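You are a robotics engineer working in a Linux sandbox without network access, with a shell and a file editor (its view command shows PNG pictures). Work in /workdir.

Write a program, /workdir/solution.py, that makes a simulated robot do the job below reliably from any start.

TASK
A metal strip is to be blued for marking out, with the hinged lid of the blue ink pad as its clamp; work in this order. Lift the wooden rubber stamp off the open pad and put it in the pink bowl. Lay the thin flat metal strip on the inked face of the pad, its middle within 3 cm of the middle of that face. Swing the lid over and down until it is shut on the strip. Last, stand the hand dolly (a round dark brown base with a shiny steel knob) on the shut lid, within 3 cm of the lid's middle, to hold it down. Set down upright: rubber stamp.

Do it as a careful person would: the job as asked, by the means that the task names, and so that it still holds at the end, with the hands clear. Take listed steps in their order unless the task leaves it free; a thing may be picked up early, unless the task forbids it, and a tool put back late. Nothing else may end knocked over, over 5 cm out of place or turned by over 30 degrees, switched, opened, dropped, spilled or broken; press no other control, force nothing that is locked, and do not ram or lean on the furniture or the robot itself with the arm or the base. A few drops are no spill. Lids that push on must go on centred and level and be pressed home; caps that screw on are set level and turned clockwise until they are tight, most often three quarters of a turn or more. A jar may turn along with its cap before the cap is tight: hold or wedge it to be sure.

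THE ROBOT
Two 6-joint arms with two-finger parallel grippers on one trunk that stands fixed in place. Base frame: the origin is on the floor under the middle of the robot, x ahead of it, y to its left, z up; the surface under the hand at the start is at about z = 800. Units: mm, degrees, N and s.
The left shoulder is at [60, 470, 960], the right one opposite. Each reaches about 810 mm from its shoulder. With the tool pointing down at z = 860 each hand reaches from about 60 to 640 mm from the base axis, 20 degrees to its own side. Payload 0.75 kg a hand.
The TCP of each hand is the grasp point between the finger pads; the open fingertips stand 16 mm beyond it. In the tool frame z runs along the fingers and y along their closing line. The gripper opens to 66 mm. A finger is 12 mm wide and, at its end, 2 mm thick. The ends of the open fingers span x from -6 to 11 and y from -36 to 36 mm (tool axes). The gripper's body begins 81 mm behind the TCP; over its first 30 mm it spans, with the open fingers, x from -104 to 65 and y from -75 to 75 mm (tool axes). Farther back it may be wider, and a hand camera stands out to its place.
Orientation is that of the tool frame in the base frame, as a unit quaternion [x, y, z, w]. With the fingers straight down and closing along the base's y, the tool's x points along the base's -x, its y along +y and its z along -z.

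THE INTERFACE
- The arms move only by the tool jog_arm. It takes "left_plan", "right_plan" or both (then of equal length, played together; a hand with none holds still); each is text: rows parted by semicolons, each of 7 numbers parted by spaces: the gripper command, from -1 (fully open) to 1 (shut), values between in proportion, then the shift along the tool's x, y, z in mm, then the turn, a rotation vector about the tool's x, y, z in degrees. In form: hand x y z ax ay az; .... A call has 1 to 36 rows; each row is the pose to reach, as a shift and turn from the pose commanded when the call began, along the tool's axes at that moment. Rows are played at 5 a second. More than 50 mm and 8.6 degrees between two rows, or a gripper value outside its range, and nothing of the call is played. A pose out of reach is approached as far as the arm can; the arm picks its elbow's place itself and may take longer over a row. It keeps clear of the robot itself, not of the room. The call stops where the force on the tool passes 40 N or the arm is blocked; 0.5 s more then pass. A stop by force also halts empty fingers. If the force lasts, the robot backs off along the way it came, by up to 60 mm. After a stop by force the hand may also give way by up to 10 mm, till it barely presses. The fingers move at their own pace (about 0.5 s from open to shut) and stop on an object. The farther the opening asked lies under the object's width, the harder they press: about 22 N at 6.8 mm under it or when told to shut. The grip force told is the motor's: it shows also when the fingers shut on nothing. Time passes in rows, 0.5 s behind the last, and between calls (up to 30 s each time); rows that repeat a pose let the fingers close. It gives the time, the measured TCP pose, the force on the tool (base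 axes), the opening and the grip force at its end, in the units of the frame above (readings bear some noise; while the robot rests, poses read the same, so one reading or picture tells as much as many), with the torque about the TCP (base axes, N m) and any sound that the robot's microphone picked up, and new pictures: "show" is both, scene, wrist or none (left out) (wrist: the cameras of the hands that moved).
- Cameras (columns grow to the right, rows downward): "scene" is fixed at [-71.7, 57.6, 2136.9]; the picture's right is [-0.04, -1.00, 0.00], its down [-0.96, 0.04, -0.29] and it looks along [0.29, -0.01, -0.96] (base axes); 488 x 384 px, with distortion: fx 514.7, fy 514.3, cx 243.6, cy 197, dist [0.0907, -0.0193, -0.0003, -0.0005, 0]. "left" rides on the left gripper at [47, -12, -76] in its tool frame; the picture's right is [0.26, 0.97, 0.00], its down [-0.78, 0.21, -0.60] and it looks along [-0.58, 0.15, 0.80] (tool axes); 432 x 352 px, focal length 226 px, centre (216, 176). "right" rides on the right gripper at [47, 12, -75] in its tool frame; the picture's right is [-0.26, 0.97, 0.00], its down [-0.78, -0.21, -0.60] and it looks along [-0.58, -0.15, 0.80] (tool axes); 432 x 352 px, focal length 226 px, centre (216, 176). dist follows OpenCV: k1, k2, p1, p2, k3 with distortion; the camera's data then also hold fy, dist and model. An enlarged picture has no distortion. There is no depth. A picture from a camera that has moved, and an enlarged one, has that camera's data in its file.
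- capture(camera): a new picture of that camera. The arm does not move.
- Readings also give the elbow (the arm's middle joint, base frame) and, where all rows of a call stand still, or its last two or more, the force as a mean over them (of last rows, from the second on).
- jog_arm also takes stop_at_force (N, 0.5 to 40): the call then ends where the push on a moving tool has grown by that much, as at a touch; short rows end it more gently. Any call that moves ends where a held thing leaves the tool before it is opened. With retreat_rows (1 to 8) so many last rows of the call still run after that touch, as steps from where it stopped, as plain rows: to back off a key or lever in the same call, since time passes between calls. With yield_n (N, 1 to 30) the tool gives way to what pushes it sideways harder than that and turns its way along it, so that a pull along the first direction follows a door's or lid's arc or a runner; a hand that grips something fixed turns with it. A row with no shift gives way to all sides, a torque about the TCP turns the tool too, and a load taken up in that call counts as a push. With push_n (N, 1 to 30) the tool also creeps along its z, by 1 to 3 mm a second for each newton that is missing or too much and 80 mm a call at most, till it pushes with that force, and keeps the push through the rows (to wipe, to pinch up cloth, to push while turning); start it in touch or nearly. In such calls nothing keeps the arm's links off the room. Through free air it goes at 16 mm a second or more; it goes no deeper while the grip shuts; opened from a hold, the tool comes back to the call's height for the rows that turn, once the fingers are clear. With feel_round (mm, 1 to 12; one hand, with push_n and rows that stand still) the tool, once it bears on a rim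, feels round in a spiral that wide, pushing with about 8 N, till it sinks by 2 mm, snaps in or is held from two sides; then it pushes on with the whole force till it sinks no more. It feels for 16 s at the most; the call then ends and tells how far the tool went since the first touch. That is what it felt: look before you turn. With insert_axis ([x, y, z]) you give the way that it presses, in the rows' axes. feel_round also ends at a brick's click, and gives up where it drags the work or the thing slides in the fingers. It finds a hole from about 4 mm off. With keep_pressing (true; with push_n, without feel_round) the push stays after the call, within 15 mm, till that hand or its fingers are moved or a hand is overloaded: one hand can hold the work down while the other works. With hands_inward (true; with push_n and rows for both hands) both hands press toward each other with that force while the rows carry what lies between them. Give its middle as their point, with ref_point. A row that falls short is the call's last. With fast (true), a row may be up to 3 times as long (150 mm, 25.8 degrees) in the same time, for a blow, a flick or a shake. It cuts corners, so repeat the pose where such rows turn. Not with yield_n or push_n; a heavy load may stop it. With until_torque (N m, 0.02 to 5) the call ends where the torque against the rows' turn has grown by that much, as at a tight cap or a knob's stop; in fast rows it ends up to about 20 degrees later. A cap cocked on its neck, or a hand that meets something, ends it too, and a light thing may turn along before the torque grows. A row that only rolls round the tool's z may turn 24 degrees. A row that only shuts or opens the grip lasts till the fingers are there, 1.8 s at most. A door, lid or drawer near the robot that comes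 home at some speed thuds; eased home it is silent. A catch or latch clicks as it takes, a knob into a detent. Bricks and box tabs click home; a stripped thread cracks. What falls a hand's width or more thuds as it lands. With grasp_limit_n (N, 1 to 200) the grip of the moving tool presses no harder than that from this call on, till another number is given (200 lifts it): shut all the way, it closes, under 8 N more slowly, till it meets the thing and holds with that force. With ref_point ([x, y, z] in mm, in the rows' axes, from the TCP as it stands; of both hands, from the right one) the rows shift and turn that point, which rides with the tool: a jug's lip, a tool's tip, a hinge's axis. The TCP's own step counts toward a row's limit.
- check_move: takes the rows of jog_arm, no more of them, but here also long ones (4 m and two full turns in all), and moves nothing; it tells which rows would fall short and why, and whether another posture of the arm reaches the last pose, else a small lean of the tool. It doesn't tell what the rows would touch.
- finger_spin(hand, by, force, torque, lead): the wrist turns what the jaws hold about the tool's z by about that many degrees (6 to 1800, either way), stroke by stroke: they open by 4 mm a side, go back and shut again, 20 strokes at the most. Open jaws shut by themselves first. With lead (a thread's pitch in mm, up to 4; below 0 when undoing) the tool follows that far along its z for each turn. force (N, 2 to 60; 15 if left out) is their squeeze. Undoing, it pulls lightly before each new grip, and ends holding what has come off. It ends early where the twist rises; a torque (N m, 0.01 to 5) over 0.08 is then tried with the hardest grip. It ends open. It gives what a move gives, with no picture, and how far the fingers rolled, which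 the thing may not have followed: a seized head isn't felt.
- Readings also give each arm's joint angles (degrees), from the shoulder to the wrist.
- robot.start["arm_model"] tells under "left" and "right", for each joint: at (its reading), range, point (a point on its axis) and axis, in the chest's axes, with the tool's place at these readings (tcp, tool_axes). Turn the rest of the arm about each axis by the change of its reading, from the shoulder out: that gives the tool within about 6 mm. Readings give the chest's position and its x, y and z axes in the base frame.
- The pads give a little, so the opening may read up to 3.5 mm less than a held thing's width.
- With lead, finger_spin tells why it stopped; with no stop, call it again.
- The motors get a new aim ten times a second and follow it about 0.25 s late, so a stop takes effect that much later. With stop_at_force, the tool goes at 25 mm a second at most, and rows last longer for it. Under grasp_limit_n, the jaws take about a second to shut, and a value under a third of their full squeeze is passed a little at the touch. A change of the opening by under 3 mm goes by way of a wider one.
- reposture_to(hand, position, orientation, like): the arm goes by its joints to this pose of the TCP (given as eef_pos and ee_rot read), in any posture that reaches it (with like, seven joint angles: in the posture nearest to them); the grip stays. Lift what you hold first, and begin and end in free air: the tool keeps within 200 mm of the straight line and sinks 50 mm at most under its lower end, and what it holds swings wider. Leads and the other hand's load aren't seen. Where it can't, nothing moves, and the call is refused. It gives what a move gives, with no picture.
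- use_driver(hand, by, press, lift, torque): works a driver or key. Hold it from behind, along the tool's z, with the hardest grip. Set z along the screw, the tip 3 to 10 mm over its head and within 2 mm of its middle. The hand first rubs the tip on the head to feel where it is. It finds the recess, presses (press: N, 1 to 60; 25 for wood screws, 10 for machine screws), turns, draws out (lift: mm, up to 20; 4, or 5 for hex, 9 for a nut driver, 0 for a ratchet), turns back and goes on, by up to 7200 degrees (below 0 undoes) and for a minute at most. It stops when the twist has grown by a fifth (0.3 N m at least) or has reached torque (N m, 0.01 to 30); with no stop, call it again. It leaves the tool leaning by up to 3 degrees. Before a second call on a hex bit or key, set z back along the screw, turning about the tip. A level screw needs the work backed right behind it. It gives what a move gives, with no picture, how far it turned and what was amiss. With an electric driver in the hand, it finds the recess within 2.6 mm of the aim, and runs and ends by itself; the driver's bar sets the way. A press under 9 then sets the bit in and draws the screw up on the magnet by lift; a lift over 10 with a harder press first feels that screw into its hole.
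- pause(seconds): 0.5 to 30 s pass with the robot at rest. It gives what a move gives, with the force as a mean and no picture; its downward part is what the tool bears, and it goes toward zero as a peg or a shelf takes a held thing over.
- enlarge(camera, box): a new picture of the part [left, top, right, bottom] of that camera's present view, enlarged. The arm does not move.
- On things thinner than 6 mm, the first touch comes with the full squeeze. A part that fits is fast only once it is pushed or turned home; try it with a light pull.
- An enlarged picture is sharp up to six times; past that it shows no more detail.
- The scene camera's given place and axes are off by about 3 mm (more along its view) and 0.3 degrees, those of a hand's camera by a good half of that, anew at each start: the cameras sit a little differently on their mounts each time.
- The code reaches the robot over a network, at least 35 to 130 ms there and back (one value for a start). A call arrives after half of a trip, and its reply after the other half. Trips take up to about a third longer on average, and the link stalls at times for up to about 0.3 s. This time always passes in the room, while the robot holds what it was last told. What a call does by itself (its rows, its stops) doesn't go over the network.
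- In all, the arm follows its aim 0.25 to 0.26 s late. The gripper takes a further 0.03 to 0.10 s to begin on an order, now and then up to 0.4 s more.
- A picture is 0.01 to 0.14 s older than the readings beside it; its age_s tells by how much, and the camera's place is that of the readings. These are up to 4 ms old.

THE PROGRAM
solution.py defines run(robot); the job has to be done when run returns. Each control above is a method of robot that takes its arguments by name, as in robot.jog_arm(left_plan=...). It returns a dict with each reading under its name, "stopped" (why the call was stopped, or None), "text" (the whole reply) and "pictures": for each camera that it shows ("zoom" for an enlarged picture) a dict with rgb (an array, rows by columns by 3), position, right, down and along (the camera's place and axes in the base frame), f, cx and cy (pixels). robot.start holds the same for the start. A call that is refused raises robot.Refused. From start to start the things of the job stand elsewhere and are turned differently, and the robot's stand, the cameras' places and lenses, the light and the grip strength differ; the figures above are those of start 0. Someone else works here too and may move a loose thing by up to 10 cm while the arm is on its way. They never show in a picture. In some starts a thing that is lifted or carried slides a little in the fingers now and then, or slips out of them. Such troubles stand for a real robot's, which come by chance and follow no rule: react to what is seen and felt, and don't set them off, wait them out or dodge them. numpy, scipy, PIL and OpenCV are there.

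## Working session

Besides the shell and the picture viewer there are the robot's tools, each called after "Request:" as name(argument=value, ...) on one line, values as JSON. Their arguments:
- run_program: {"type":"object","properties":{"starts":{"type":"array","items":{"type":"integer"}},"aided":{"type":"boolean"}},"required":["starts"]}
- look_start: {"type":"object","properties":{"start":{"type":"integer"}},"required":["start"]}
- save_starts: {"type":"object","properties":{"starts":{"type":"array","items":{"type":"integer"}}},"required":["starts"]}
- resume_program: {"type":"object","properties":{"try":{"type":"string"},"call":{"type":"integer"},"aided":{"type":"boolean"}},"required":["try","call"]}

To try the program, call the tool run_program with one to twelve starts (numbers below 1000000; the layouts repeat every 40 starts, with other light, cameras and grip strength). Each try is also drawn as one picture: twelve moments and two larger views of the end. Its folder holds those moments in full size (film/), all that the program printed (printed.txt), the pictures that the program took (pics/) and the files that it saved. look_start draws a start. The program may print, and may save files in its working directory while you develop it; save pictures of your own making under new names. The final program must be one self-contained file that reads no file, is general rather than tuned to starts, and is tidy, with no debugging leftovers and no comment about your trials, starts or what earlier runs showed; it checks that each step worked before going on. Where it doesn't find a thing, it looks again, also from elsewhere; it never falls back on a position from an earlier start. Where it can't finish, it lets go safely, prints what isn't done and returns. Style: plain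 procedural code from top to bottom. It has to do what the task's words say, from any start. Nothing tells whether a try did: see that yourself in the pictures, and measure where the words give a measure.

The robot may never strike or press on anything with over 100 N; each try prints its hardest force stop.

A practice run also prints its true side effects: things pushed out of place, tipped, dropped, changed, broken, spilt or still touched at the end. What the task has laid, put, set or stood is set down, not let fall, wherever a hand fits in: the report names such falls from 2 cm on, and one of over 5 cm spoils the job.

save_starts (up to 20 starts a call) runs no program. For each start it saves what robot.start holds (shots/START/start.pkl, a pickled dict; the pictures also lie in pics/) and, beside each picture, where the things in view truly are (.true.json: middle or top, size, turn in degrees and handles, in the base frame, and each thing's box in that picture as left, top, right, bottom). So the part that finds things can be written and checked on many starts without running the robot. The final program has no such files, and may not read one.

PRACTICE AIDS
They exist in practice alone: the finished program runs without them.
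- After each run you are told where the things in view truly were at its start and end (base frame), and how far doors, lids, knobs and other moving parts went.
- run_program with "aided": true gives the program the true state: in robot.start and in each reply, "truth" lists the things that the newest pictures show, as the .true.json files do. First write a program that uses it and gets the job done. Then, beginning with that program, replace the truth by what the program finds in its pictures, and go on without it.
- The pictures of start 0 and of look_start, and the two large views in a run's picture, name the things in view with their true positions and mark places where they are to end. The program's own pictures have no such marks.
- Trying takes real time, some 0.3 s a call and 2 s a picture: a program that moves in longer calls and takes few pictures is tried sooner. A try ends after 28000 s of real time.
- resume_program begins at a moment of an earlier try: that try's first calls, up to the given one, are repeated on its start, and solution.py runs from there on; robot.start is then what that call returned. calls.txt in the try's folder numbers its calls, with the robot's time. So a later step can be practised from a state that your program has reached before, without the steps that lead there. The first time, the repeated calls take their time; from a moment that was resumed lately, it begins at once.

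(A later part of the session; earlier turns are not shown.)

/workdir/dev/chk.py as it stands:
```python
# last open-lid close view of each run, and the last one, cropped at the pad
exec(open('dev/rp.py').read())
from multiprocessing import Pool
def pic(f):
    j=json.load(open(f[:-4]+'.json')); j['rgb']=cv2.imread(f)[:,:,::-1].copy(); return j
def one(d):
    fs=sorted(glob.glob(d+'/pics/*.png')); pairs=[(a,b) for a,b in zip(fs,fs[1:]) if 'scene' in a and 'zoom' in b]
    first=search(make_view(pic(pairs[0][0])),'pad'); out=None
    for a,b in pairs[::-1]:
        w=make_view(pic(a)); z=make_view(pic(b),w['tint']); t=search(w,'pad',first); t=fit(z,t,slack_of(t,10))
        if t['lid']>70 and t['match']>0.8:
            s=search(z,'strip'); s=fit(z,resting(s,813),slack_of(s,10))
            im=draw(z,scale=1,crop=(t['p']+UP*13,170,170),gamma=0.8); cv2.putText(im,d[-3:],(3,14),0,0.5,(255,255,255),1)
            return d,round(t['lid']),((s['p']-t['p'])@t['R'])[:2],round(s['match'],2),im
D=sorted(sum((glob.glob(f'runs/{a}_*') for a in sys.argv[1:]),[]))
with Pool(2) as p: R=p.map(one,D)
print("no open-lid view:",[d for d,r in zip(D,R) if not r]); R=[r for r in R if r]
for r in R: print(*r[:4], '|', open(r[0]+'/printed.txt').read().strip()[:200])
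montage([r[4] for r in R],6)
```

View /workdir/dev/a.png

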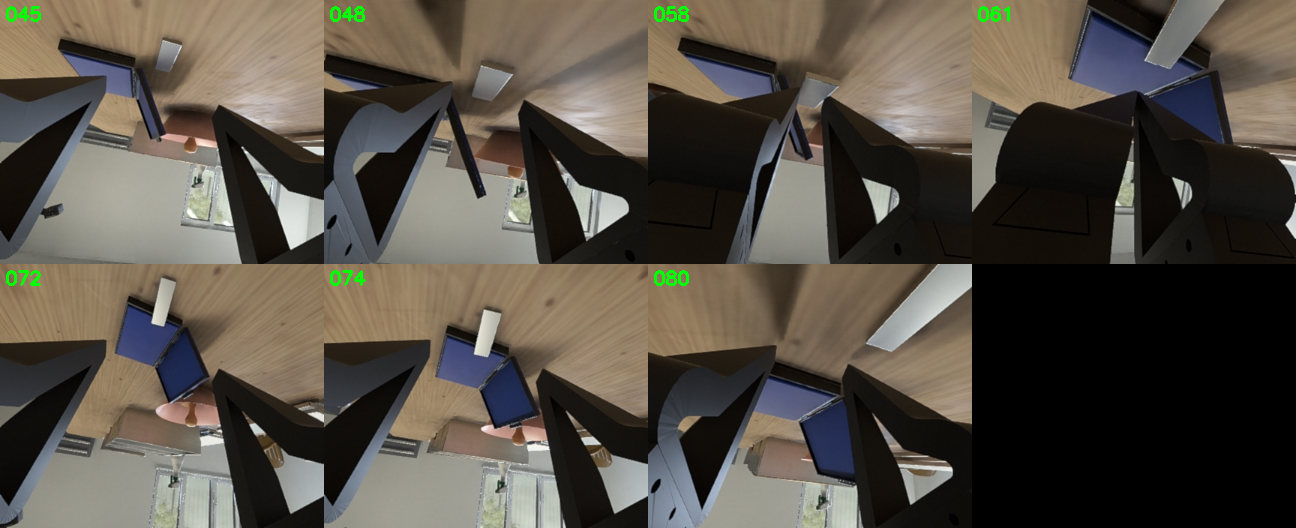

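Request:
run_program(starts=[364,365,366,367,368,369,370,371,372,373,374,375])

```text
start 364: the program ran to its end; ended at 182 s after 139 calls; force stops 0; side effects: none; picture: runs/076_start364/film.png
truly, at the start (base frame, mm): rubber stamp middle [512.0, 50.0, 851.0], turned -90.0 degrees; pink bowl top [707.0, -167.0, 804.0], turned 111.0 degrees; aluminium offcut middle [444.0, 232.0, 801.0], turned -90.0 degrees; ink pad middle [522.0, 50.0, 806.0], turned -90.0 degrees; ink pad lid middle [583.0, 50.0, 841.0], turned to 120.6 degrees (shut 0.0, open 170.0); hand dolly middle [392.0, -214.0, 831.0], turned -28.0 degrees; pink bowl middle [707.0, -167.0, 828.0], turned 111.0 degrees
truly, at the end (base frame, mm): rubber stamp middle [710.0, -168.0, 842.0], turned -114.0 degrees; ink pad middle [515.0, 49.0, 806.0], turned -90.0 degrees; ink pad lid middle [514.0, 49.0, 817.0], turned to 0.6 degrees (shut 0.0, open 170.0); hand dolly middle [512.0, 52.0, 850.0], turned 2.0 degrees
truly, parts that move: ink pad lid turns from 0 (shut) to 170 (open) degrees: 120.6 at the start, 0.1 to 122.2 on the way, 0.6 at the end

start 365: the program ran to its end; ended at 220 s after 160 calls; force stops 0; side effects: none; picture: runs/076_start365/film.png
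truly, at the start (base frame, mm): rubber stamp middle [490.0, 161.0, 851.0], turned -90.0 degrees; pink bowl top [614.0, -70.0, 804.0], turned 0.0 degrees; aluminium offcut middle [580.0, 303.0, 801.0], turned -90.0 degrees; ink pad middle [500.0, 161.0, 806.0], turned -90.0 degrees; ink pad lid middle [561.0, 161.0, 841.0], turned to 120.6 degrees (shut 0.0, open 170.0); hand dolly middle [380.0, -41.0, 831.0], turned 87.0 degrees; pink bowl middle [614.0, -70.0, 828.0], turned 0.0 degrees; wood chip middle [650.0, 331.0, 802.0], turned -90.0 degrees
truly, at the end (base frame, mm): rubber stamp middle [615.0, -71.0, 842.0], turned -124.0 degrees; pink bowl top [615.0, -69.0, 804.0], turned 0.0 degrees; ink pad middle [506.0, 162.0, 806.0], turned -90.0 degrees; ink pad lid middle [505.0, 162.0, 817.0], turned to 0.6 degrees (shut 0.0, open 170.0); hand dolly middle [507.0, 161.0, 850.0], turned 110.0 degrees
truly, parts that move: ink pad lid turns from 0 (shut) to 170 (open) degrees: 120.6 at the start, 0.2 to 121.2 on the way, 0.6 at the end

start 366: the program ran to its end; ended at 229 s after 174 calls; force stops 0; side effects: none; picture: runs/076_start366/film.png
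truly, at the start (base frame, mm): rubber stamp middle [624.0, 150.0, 851.0], turned -90.0 degrees; pink bowl top [595.0, -77.0, 804.0], turned -78.0 degrees; aluminium offcut middle [623.0, 285.0, 801.0], turned -90.0 degrees; ink pad middle [634.0, 150.0, 806.0], turned -90.0 degrees; ink pad lid middle [695.0, 150.0, 841.0], turned to 120.6 degrees (shut 0.0, open 170.0); hand dolly middle [478.0, 138.0, 831.0], turned 27.0 degrees; pink bowl middle [595.0, -77.0, 828.0], turned -78.0 degrees
truly, at the end (base frame, mm): rubber stamp middle [597.0, -75.0, 842.0], turned -132.0 degrees; pink bowl top [597.0, -75.0, 804.0], turned -77.0 degrees; ink pad lid middle [624.0, 147.0, 817.0], turned to 0.7 degrees (shut 0.0, open 170.0); hand dolly middle [622.0, 147.0, 850.0], turned 35.0 degrees
truly, parts that move: ink pad lid turns from 0 (shut) to 170 (open) degrees: 120.6 at the start, 0.2 to 122.1 on the way, 0.7 at the end

start 367: the program ran to its end; ended at 249 s after 189 calls; force stops 0; side effects: none; picture: runs/076_start367/film.png
truly, at the start (base frame, mm): rubber stamp middle [440.0, 62.0, 851.0], turned -90.0 degrees; pink bowl top [656.0, -114.0, 804.0], turned 23.0 degrees; aluminium offcut middle [409.0, 240.0, 801.0], turned -90.0 degrees; ink pad middle [450.0, 62.0, 806.0], turned -90.0 degrees; ink pad lid middle [511.0, 62.0, 841.0], turned to 120.6 degrees (shut 0.0, open 170.0); hand dolly middle [313.0, 55.0, 831.0], turned 180.0 degrees; wood chip middle [600.0, 232.0, 802.0], turned -90.0 degrees
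truly, at the end (base frame, mm): rubber stamp middle [658.0, -113.0, 842.0], turned -115.0 degrees; ink pad middle [464.0, 61.0, 806.0], turned -90.0 degrees; ink pad lid middle [463.0, 61.0, 817.0], turned to 0.6 degrees (shut 0.0, open 170.0); hand dolly middle [468.0, 61.0, 850.0], turned 176.0 degrees
truly, parts that move: ink pad lid turns from 0 (shut) to 170 (open) degrees: 120.6 at the start, 0.2 to 124 on the way, 0.6 at the end

start 368: the program ran to its end; ended at 169 s after 118 calls; force stops 0; side effects: none; picture: runs/076_start368/film.png
truly, at the start (base frame, mm): rubber stamp middle [355.0, 50.0, 851.0], turned -90.0 degrees; pink bowl top [567.0, -172.0, 804.0], turned 17.0 degrees; aluminium offcut middle [275.0, 100.0, 801.0], turned -90.0 degrees; ink pad middle [365.0, 50.0, 806.0], turned -90.0 degrees; ink pad lid middle [426.0, 50.0, 841.0], turned to 120.6 degrees (shut 0.0, open 170.0); hand dolly middle [271.0, 35.0, 831.0], turned 21.0 degrees; pink bowl middle [567.0, -172.0, 828.0], turned 17.0 degrees; wood chip middle [515.0, 220.0, 802.0], turned -90.0 degrees
truly, at the end (base frame, mm): rubber stamp middle [566.0, -167.0, 842.0], turned -120.0 degrees; pink bowl top [568.0, -172.0, 804.0], turned 18.0 degrees; ink pad lid middle [368.0, 50.0, 817.0], turned to 0.6 degrees (shut 0.0, open 170.0); hand dolly middle [369.0, 48.0, 850.0], turned 31.0 degrees; wood chip middle [515.0, 220.0, 802.0], turned -90.0 degrees
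truly, parts that move: ink pad lid turns from 0 (shut) to 170 (open) degrees: 120.6 at the start, 0.3 to 121 on the way, 0.6 at the end

start 369: the program ran to its end; ended at 191 s after 141 calls; force stops 0; side effects: none; picture: runs/076_start369/film.png
truly, at the start (base frame, mm): rubber stamp middle [490.0, 11.0, 851.0], turned -90.0 degrees; pink bowl top [638.0, -132.0, 804.0], turned -87.0 degrees; aluminium offcut middle [569.0, 126.0, 801.0], turned -90.0 degrees; ink pad middle [500.0, 11.0, 806.0], turned -90.0 degrees; ink pad lid middle [561.0, 11.0, 841.0], turned to 120.6 degrees (shut 0.0, open 170.0); hand dolly middle [352.0, -96.0, 831.0], turned -5.0 degrees; pink bowl middle [638.0, -132.0, 828.0], turned -87.0 degrees; wood chip middle [650.0, 181.0, 802.0], turned -90.0 degrees
truly, at the end (base frame, mm): rubber stamp middle [639.0, -130.0, 842.0], turned -107.0 degrees; ink pad middle [500.0, 13.0, 806.0], turned -90.0 degrees; ink pad lid middle [499.0, 13.0, 817.0], turned to 0.6 degrees (shut 0.0, open 170.0); hand dolly middle [496.0, 14.0, 850.0], turned 13.0 degrees
truly, parts that move: ink pad lid turns from 0 (shut) to 170 (open) degrees: 120.6 at the start, 0.3 to 122.2 on the way, 0.6 at the end

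start 370: the program ran to its end; ended at 177 s after 132 calls; force stops 0; side effects: none; picture: runs/076_start370/film.png
truly, at the start (base frame, mm): rubber stamp middle [440.0, -16.0, 851.0], turned -90.0 degrees; pink bowl top [653.0, -169.0, 804.0], turned 144.0 degrees; aluminium offcut middle [451.0, 223.0, 801.0], turned -90.0 degrees; ink pad middle [450.0, -16.0, 806.0], turned -90.0 degrees; ink pad lid middle [511.0, -16.0, 841.0], turned to 120.6 degrees (shut 0.0, open 170.0); hand dolly middle [292.0, -101.0, 831.0], turned -143.0 degrees; wood chip middle [600.0, 154.0, 802.0], turned -90.0 degrees; pink bowl middle [653.0, -169.0, 828.0], turned 144.0 degrees
truly, at the end (base frame, mm): rubber stamp middle [656.0, -167.0, 842.0], turned -113.0 degrees; pink bowl top [654.0, -169.0, 804.0], turned 144.0 degrees; aluminium offcut middle [448.0, -18.0, 814.0], turned -51.0 degrees; ink pad middle [444.0, -17.0, 806.0], turned -90.0 degrees; ink pad lid middle [443.0, -17.0, 817.0], turned to 0.7 degrees (shut 0.0, open 170.0); hand dolly middle [445.0, -18.0, 850.0], turned -155.0 degrees
truly, parts that move: ink pad lid turns from 0 (shut) to 170 (open) degrees: 120.6 at the start, 0.2 to 124.3 on the way, 0.7 at the end

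start 371: the program ran to its end; ended at 191 s after 140 calls; force stops 0; side effects: none; picture: runs/076_start371/film.png
truly, at the start (base frame, mm): rubber stamp middle [501.0, 50.0, 851.0], turned -90.0 degrees; pink bowl top [658.0, -169.0, 804.0], turned -116.0 degrees; aluminium offcut middle [594.0, 184.0, 801.0], turned -90.0 degrees; ink pad middle [511.0, 50.0, 806.0], turned -90.0 degrees; ink pad lid middle [572.0, 50.0, 841.0], turned to 120.6 degrees (shut 0.0, open 170.0); hand dolly middle [377.0, -184.0, 831.0], turned 25.0 degrees; wood chip middle [661.0, 220.0, 802.0], turned -90.0 degrees; pink bowl middle [658.0, -169.0, 828.0], turned -116.0 degrees
truly, at the end (base frame, mm): rubber stamp middle [659.0, -170.0, 842.0], turned -114.0 degrees; pink bowl top [660.0, -168.0, 804.0], turned -116.0 degrees; ink pad middle [511.0, 53.0, 806.0], turned -90.0 degrees; ink pad lid middle [510.0, 53.0, 816.0], turned to 0.5 degrees (shut 0.0, open 170.0); hand dolly middle [505.0, 54.0, 850.0], turned 12.0 degrees
truly, parts that move: ink pad lid turns from 0 (shut) to 170 (open) degrees: 120.6 at the start, 0.2 to 121.3 on the way, 0.5 at the end

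start 372: the program ran to its end; ended at 205 s after 144 calls; force stops 0; side effects: none; picture: runs/076_start372/film.png
truly, at the start (base frame, mm): rubber stamp middle [390.0, 136.0, 851.0], turned -90.0 degrees; pink bowl top [531.0, -100.0, 804.0], turned 18.0 degrees; aluminium offcut middle [326.0, 308.0, 801.0], turned -90.0 degrees; ink pad middle [400.0, 136.0, 806.0], turned -90.0 degrees; ink pad lid middle [461.0, 136.0, 841.0], turned to 120.6 degrees (shut 0.0, open 170.0); hand dolly middle [269.0, 8.0, 831.0], turned -83.0 degrees; pink bowl middle [531.0, -100.0, 828.0], turned 18.0 degrees; wood chip middle [550.0, 306.0, 802.0], turned -90.0 degrees
truly, at the end (base frame, mm): rubber stamp middle [533.0, -99.0, 842.0], turned -116.0 degrees; pink bowl top [532.0, -100.0, 804.0], turned 18.0 degrees; ink pad middle [398.0, 135.0, 806.0], turned -90.0 degrees; ink pad lid middle [398.0, 135.0, 817.0], turned to 0.6 degrees (shut 0.0, open 170.0); hand dolly middle [398.0, 133.0, 850.0], turned -63.0 degrees; wood chip middle [550.0, 306.0, 802.0], turned -90.0 degrees; large loaf tin set middle [645.0, -450.0, 855.0], turned -90.0 degrees
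truly, parts that move: ink pad lid turns from 0 (shut) to 170 (open) degrees: 120.6 at the start, 0.5 to 122 on the way, 0.6 at the end

start 373: the program ran to its end; ended at 177 s after 130 calls; force stops 0; side effects: none; picture: runs/076_start373/film.png
truly, at the start (base frame, mm): rubber stamp middle [372.0, 0.0, 851.0], turned -90.0 degrees; pink bowl top [596.0, -157.0, 804.0], turned -63.0 degrees; aluminium offcut middle [467.0, 265.0, 801.0], turned -90.0 degrees; ink pad middle [382.0, 0.0, 806.0], turned -90.0 degrees; ink pad lid middle [443.0, 0.0, 841.0], turned to 120.6 degrees (shut 0.0, open 170.0); hand dolly middle [271.0, -149.0, 831.0], turned -163.0 degrees; wood chip middle [532.0, 170.0, 802.0], turned -90.0 degrees; pink bowl middle [596.0, -157.0, 828.0], turned -63.0 degrees
truly, at the end (base frame, mm): rubber stamp middle [592.0, -155.0, 842.0], turned -110.0 degrees; pink bowl top [597.0, -160.0, 804.0], turned -61.0 degrees; aluminium offcut middle [380.0, -2.0, 814.0], turned -56.0 degrees; ink pad middle [377.0, -1.0, 806.0], turned -90.0 degrees; ink pad lid middle [376.0, -1.0, 817.0], turned to 0.7 degrees (shut 0.0, open 170.0); hand dolly middle [378.0, 1.0, 850.0], turned -164.0 degrees
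truly, parts that move: ink pad lid turns from 0 (shut) to 170 (open) degrees: 120.6 at the start, 0.3 to 122 on the way, 0.7 at the end

start 374: the program ran to its end; ended at 195 s after 144 calls; force stops 0; side effects: none; picture: runs/076_start374/film.png
truly, at the start (base frame, mm): rubber stamp middle [409.0, 0.0, 851.0], turned -90.0 degrees; pink bowl top [527.0, -230.0, 804.0], turned 167.0 degrees; aluminium offcut middle [522.0, 121.0, 801.0], turned -90.0 degrees; ink pad middle [419.0, 0.0, 806.0], turned -90.0 degrees; ink pad lid middle [480.0, 0.0, 841.0], turned to 120.6 degrees (shut 0.0, open 170.0); hand dolly middle [296.0, -159.0, 831.0], turned 2.0 degrees; wood chip middle [569.0, 170.0, 802.0], turned -90.0 degrees; pink bowl middle [527.0, -230.0, 828.0], turned 167.0 degrees
truly, at the end (base frame, mm): rubber stamp middle [527.0, -230.0, 842.0], turned -113.0 degrees; pink bowl top [529.0, -229.0, 804.0], turned 167.0 degrees; ink pad middle [418.0, 0.0, 806.0], turned -90.0 degrees; ink pad lid middle [418.0, 0.0, 817.0], turned to 0.6 degrees (shut 0.0, open 170.0); hand dolly middle [420.0, -1.0, 850.0], turned 29.0 degrees; pink bowl middle [529.0, -229.0, 828.0], turned 167.0 degrees
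truly, parts that move: ink pad lid turns from 0 (shut) to 170 (open) degrees: 120.6 at the start, 0.3 to 121.6 on the way, 0.6 at the end

start 375: the program ran to its end; ended at 185 s after 145 calls; force stops 0; side effects: none; picture: runs/076_start375/film.png
truly, at the start (base frame, mm): rubber stamp middle [490.0, 100.0, 851.0], turned -90.0 degrees; pink bowl top [617.0, -125.0, 804.0], turned -131.0 degrees; aluminium offcut middle [398.0, 138.0, 801.0], turned -90.0 degrees; ink pad middle [500.0, 100.0, 806.0], turned -90.0 degrees; ink pad lid middle [561.0, 100.0, 841.0], turned to 120.6 degrees (shut 0.0, open 170.0); hand dolly middle [411.0, -5.0, 831.0], turned -95.0 degrees; pink bowl middle [617.0, -125.0, 828.0], turned -131.0 degrees
truly, at the end (base frame, mm): rubber stamp middle [618.0, -126.0, 842.0], turned -133.0 degrees; ink pad middle [501.0, 99.0, 806.0], turned -89.0 degrees; ink pad lid middle [501.0, 99.0, 817.0], turned to 0.7 degrees (shut 0.0, open 170.0); hand dolly middle [504.0, 97.0, 850.0], turned -82.0 degrees
truly, parts that move: ink pad lid turns from 0 (shut) to 170 (open) degrees: 120.6 at the start, 0.3 to 122.2 on the way, 0.7 at the end
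```

```bash
cd /workdir && python dev/chk.py 076; for d in runs/076_*; do echo -n "$(basename $d):$(ls $d/pics | grep -c 'scene.png') "; done; echo; python dev/ex.py $(for d in runs/076_* runs/075_start357; do [ $(ls $d/pics | grep -c 'scene.png') -gt 7 ] && basename $d; done)
```

```text
no open-lid view: []
runs/076_start364 86 [ 3.7 -1.9] 0.99 | 
runs/076_start365 82 [-5.5 -4. ] 1.0 | 
runs/076_start366 92 [ 5.2 -0.1] 1.0 | 
runs/076_start367 90 [-3.3  0.5] 1.0 | 
runs/076_start368 88 [-1.4 -0.3] 1.0 | 
runs/076_start369 88 [-1.4 -1.8] 1.0 | 
runs/076_start370 91 [ 3.3 -1.4] 0.94 | 
runs/076_start371 89 [-3.9 -4.1] 1.0 | 
runs/076_start372 87 [-0.9 -0.4] 1.0 | 
runs/076_start373 90 [ 10.1 -11.8] 0.79 | 
runs/076_start374 84 [-2.4 -0.7] 1.0 | 
runs/076_start375 89 [-0.4 -1.1] 1.0 | 
076_start364:7 076_start365:8 076_start366:8 076_start367:10 076_start368:7 076_start369:7 076_start370:7 076_start371:7 076_start372:8 076_start373:7 076_start374:8 076_start375:7 
runs/076_start365
  004 : pad[502 162] lid117 bowl[616 -69] stamp[494 163] strip[583 304] dolly[382 -41]
  038 l011..022 x5: stamp[396  79]
  073 r046..058 x5: stamp[619 -72]
  113 l080..099 x5: strip[505 160]
  129 l118..123 x3: pad[509 163] lid82
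  154 l134..151 x4: pad[505 162] lid16
  184 l159..170 x5: dolly[512 164]
runs/076_start366
  004 : pad[640 152] lid120 bowl[602 -75] stamp[630 152] strip[629 286] dolly[484 139]
  036 l011..023 x5: stamp[401  -1]
  074 r044..058 x5: stamp[603 -75]
  117 l081..104 x5: strip[642 151]
  135 l123..130 x3: pad[631 150] lid92
  165 l140..162 x4: pad[628 152] lid24
  198 l170..182 x5: dolly[627 147]
runs/076_start367
  004 : pad[453  60] lid121 bowl[ 658 -117] stamp[442  62] strip[413 237] dolly[316  53]
  034 r010..021 x5: stamp[ 662 -116]
  070 l041..063 x5: strip[444  57]
  108 l076..096 x5: pad[469  57] lid123 strip[465  60]
  126 l115..119 x3: pad[469  57] lid90
  154 l132..151 x4: pad[465  57] lid19
  169 l160..165 x3: dolly[372  23]
  188 l174..183 x4:
  215 l193..203 x5: dolly[469  63]
runs/076_start372
  004 : pad[403 134] lid118 bowl[ 533 -103] stamp[395 134] strip[329 306] dolly[271   5]
  039 r012..024 x5: stamp[ 538 -105]
  056 l046..051 x3: strip[302 354]
  094 l063..080 x5: strip[403 131]
  111 l100..104 x3: pad[401 132] lid87
  139 l116..137 x4: pad[401 133] lid0
  168 l144..154 x5: dolly[404 130]
runs/076_start374
  004 : pad[417   3] lid119 bowl[ 525 -226] stamp[410   5] strip[520 123] dolly[ 295 -156]
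  036 r011..023 x5: stamp[ 528 -228]
  074 l043..061 x5: strip[419   1]
  093 l080..086 x3: pad[418   1] lid84
  123 l099..120 x4: pad[415   2] lid12
  137 r128..133 x3: dolly[ 342 -204]
  166 r142..152 x5: dolly[422   5]
runs/075_start357
  004 : pad[359  54] lid119 bowl[537 -85] stamp[349  53] strip[401 263] dolly[ 284 -120]
  038 r011..025 x5: stamp[534 -83]
  055 l045..049 x3: strip[338 214]
  094 l062..082 x5: strip[361  52]
  111 l100..104 x3: pad[360  55] lid88
  138 l116..135 x4: pad[357  56] lid21
  167 r143..154 x5: pad[359  56] lid9 dolly[359  55]
```

View /workdir/dev/a.png

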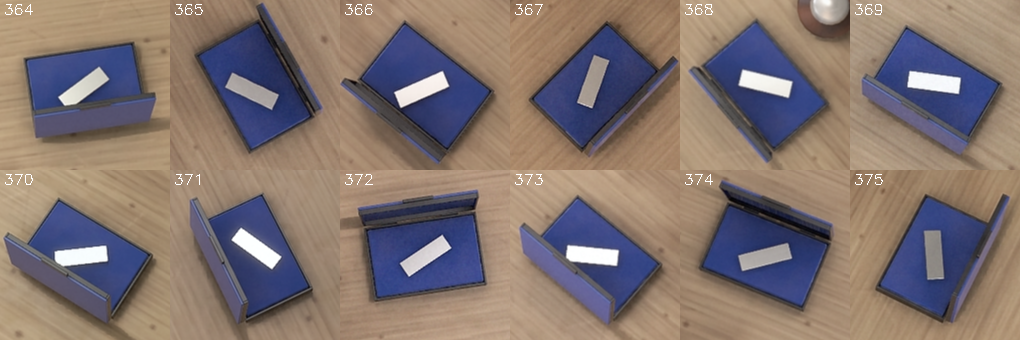

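```bash
cd /workdir && cmp solution.py dev/final_v7.py && cmp solution.py runs/076_start375/solution.py && echo identical; grep -nE "open\(|pickle|truth|TRUTH|note\(|sys\.|os\.|imwrite|sleep|import " solution.py; grep -n "print(" solution.py; grep -nE "^\s*#" solution.py | grep -v -- '-----'; python -m py_compile solution.py && echo compiles
```

```text
identical
6:from contextlib import suppress
8:import cv2
9:import numpy as np
10:from scipy.optimize import least_squares
11:from scipy.spatial import ConvexHull
12:from scipy.spatial.transform import Rotation
1532:            print("A call was refused:", refusal)
1538:        print("Not done:", STEPS[step])
66:# Each thing is a list of convex parts (the colours that it may show, points); its origin is the middle of its foot.
85:# Turns from upright in which a thing lies on a level surface, and some in which it may lean on something.
125:# Mean and spread of (log brightness, log red/green, log blue/green), relative to the table's wood.
493:# Spreads of an arm's hidden errors: its joints' offsets, then shift and turn of the map and of its camera's mount.
1349:# Points of the lid's free edge by which it can be hooked, with a price for each: its tab and its corners.
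compiles
```

```bash
cd /workdir && python - <<'E'
import cv2,numpy as np,glob
al=sorted(glob.glob('runs/076_start367/pics/*.png')); n=lambda f:int(f.split('/')[-1][:3])
fs=[f for f in al if 'left' in f and (50<n(f)<=96 or 160<=n(f)<=183)]+[f for f in al if n(f) in (71,189)]
print([n(f) for f in fs]); fs=sorted(fs,key=n)
ims=[]
for f in fs[:16]:
    im=cv2.resize(cv2.imread(f),(324,264)); cv2.putText(im,f.split('/')[-1][:3],(5,20),0,0.6,(0,255,0),2); ims.append(im)
while len(ims)%4: ims.append(ims[0]*0)
cv2.imwrite('dev/a.png',np.vstack([np.hstack(ims[i:i+4]) for i in range(0,len(ims),4)]))
E
sed -n '45,62p;138,165p' runs/076_start367/calls.txt | sed 's/ s / /; s/jog_arm/j/; s/capture/C/; s/enlarge/E/' | tr '\n' ';'
```

```text
[61, 63, 76, 78, 80, 93, 96, 160, 162, 165, 174, 176, 180, 183, 71, 189]
45 62.6 j;46 63.4 j;47 64.2 j;48 64.9 j;49 67.4 j;50 68.8 j;51 68.8 C;52 72.8 j;53 72.8 C;54 75.3 j;55 76.9 j;56 78.5 j;57 83.1 j;58 83.2 C;59 83.6 E;60 83.8 E;61 84.2 E;62 89.5 j;138 185.2 C;139 188.1 j;140 188.1 C;141 190.1 j;142 191.7 j;143 195.0 j;144 195.1 C;145 195.5 E;146 195.7 E;147 196.1 E;148 200.4 j;149 200.4 C;150 201.9 j;151 201.9 C;152 204.9 j;153 205.7 j;154 205.8 C;155 208.1 j;156 210.4 j;157 210.4 C;158 212.8 j;159 214.4 j;160 218.0 j;161 218.0 C;162 218.4 E;163 218.6 E;164 219.0 E;165 223.2 j;
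```

View /workdir/dev/a.png

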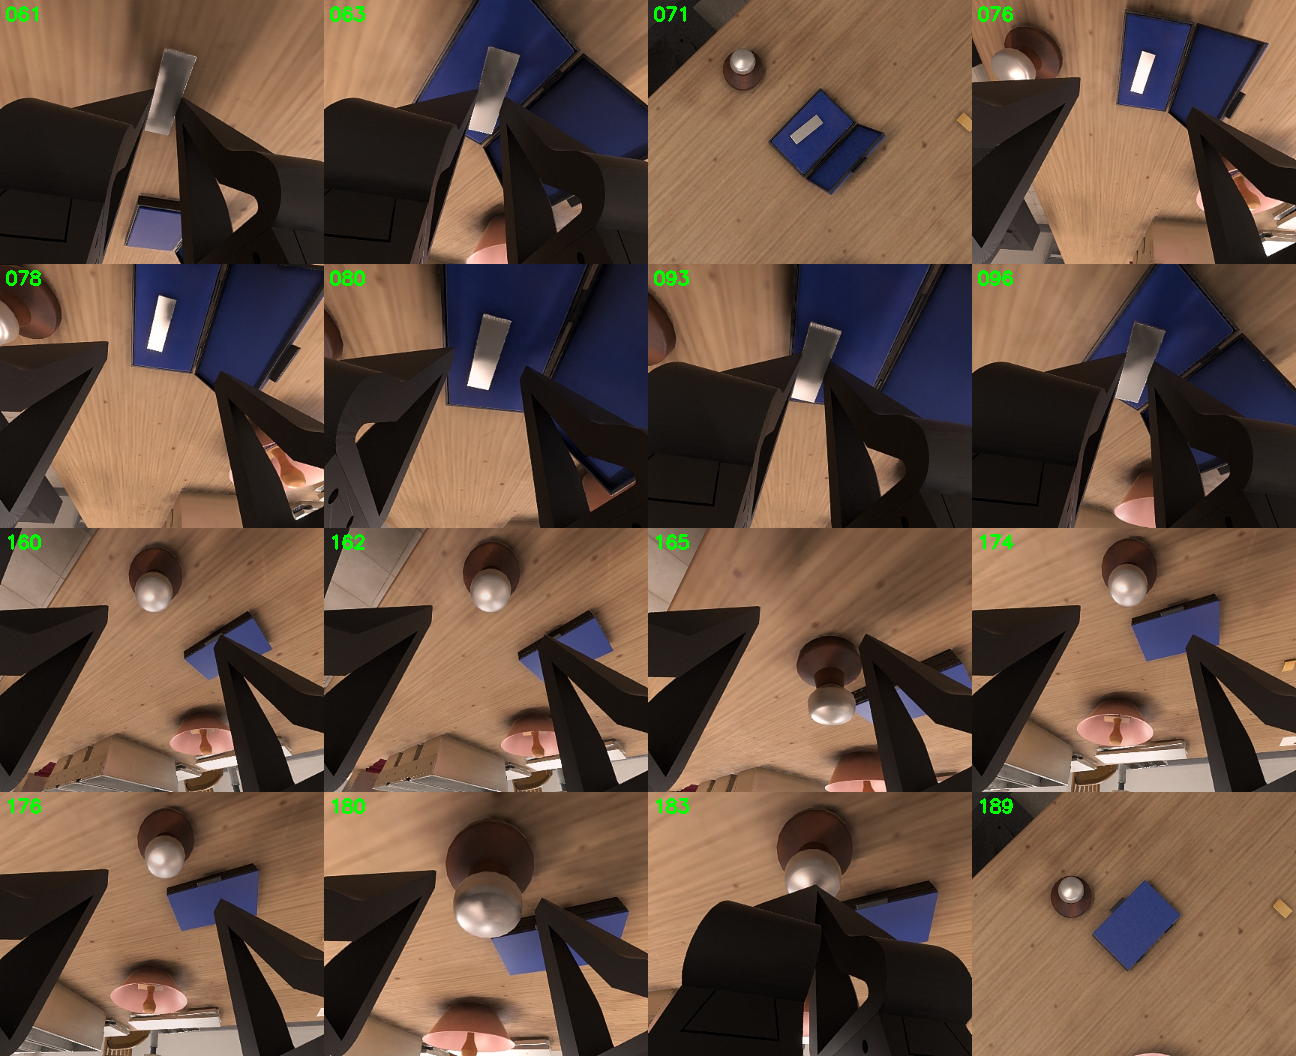

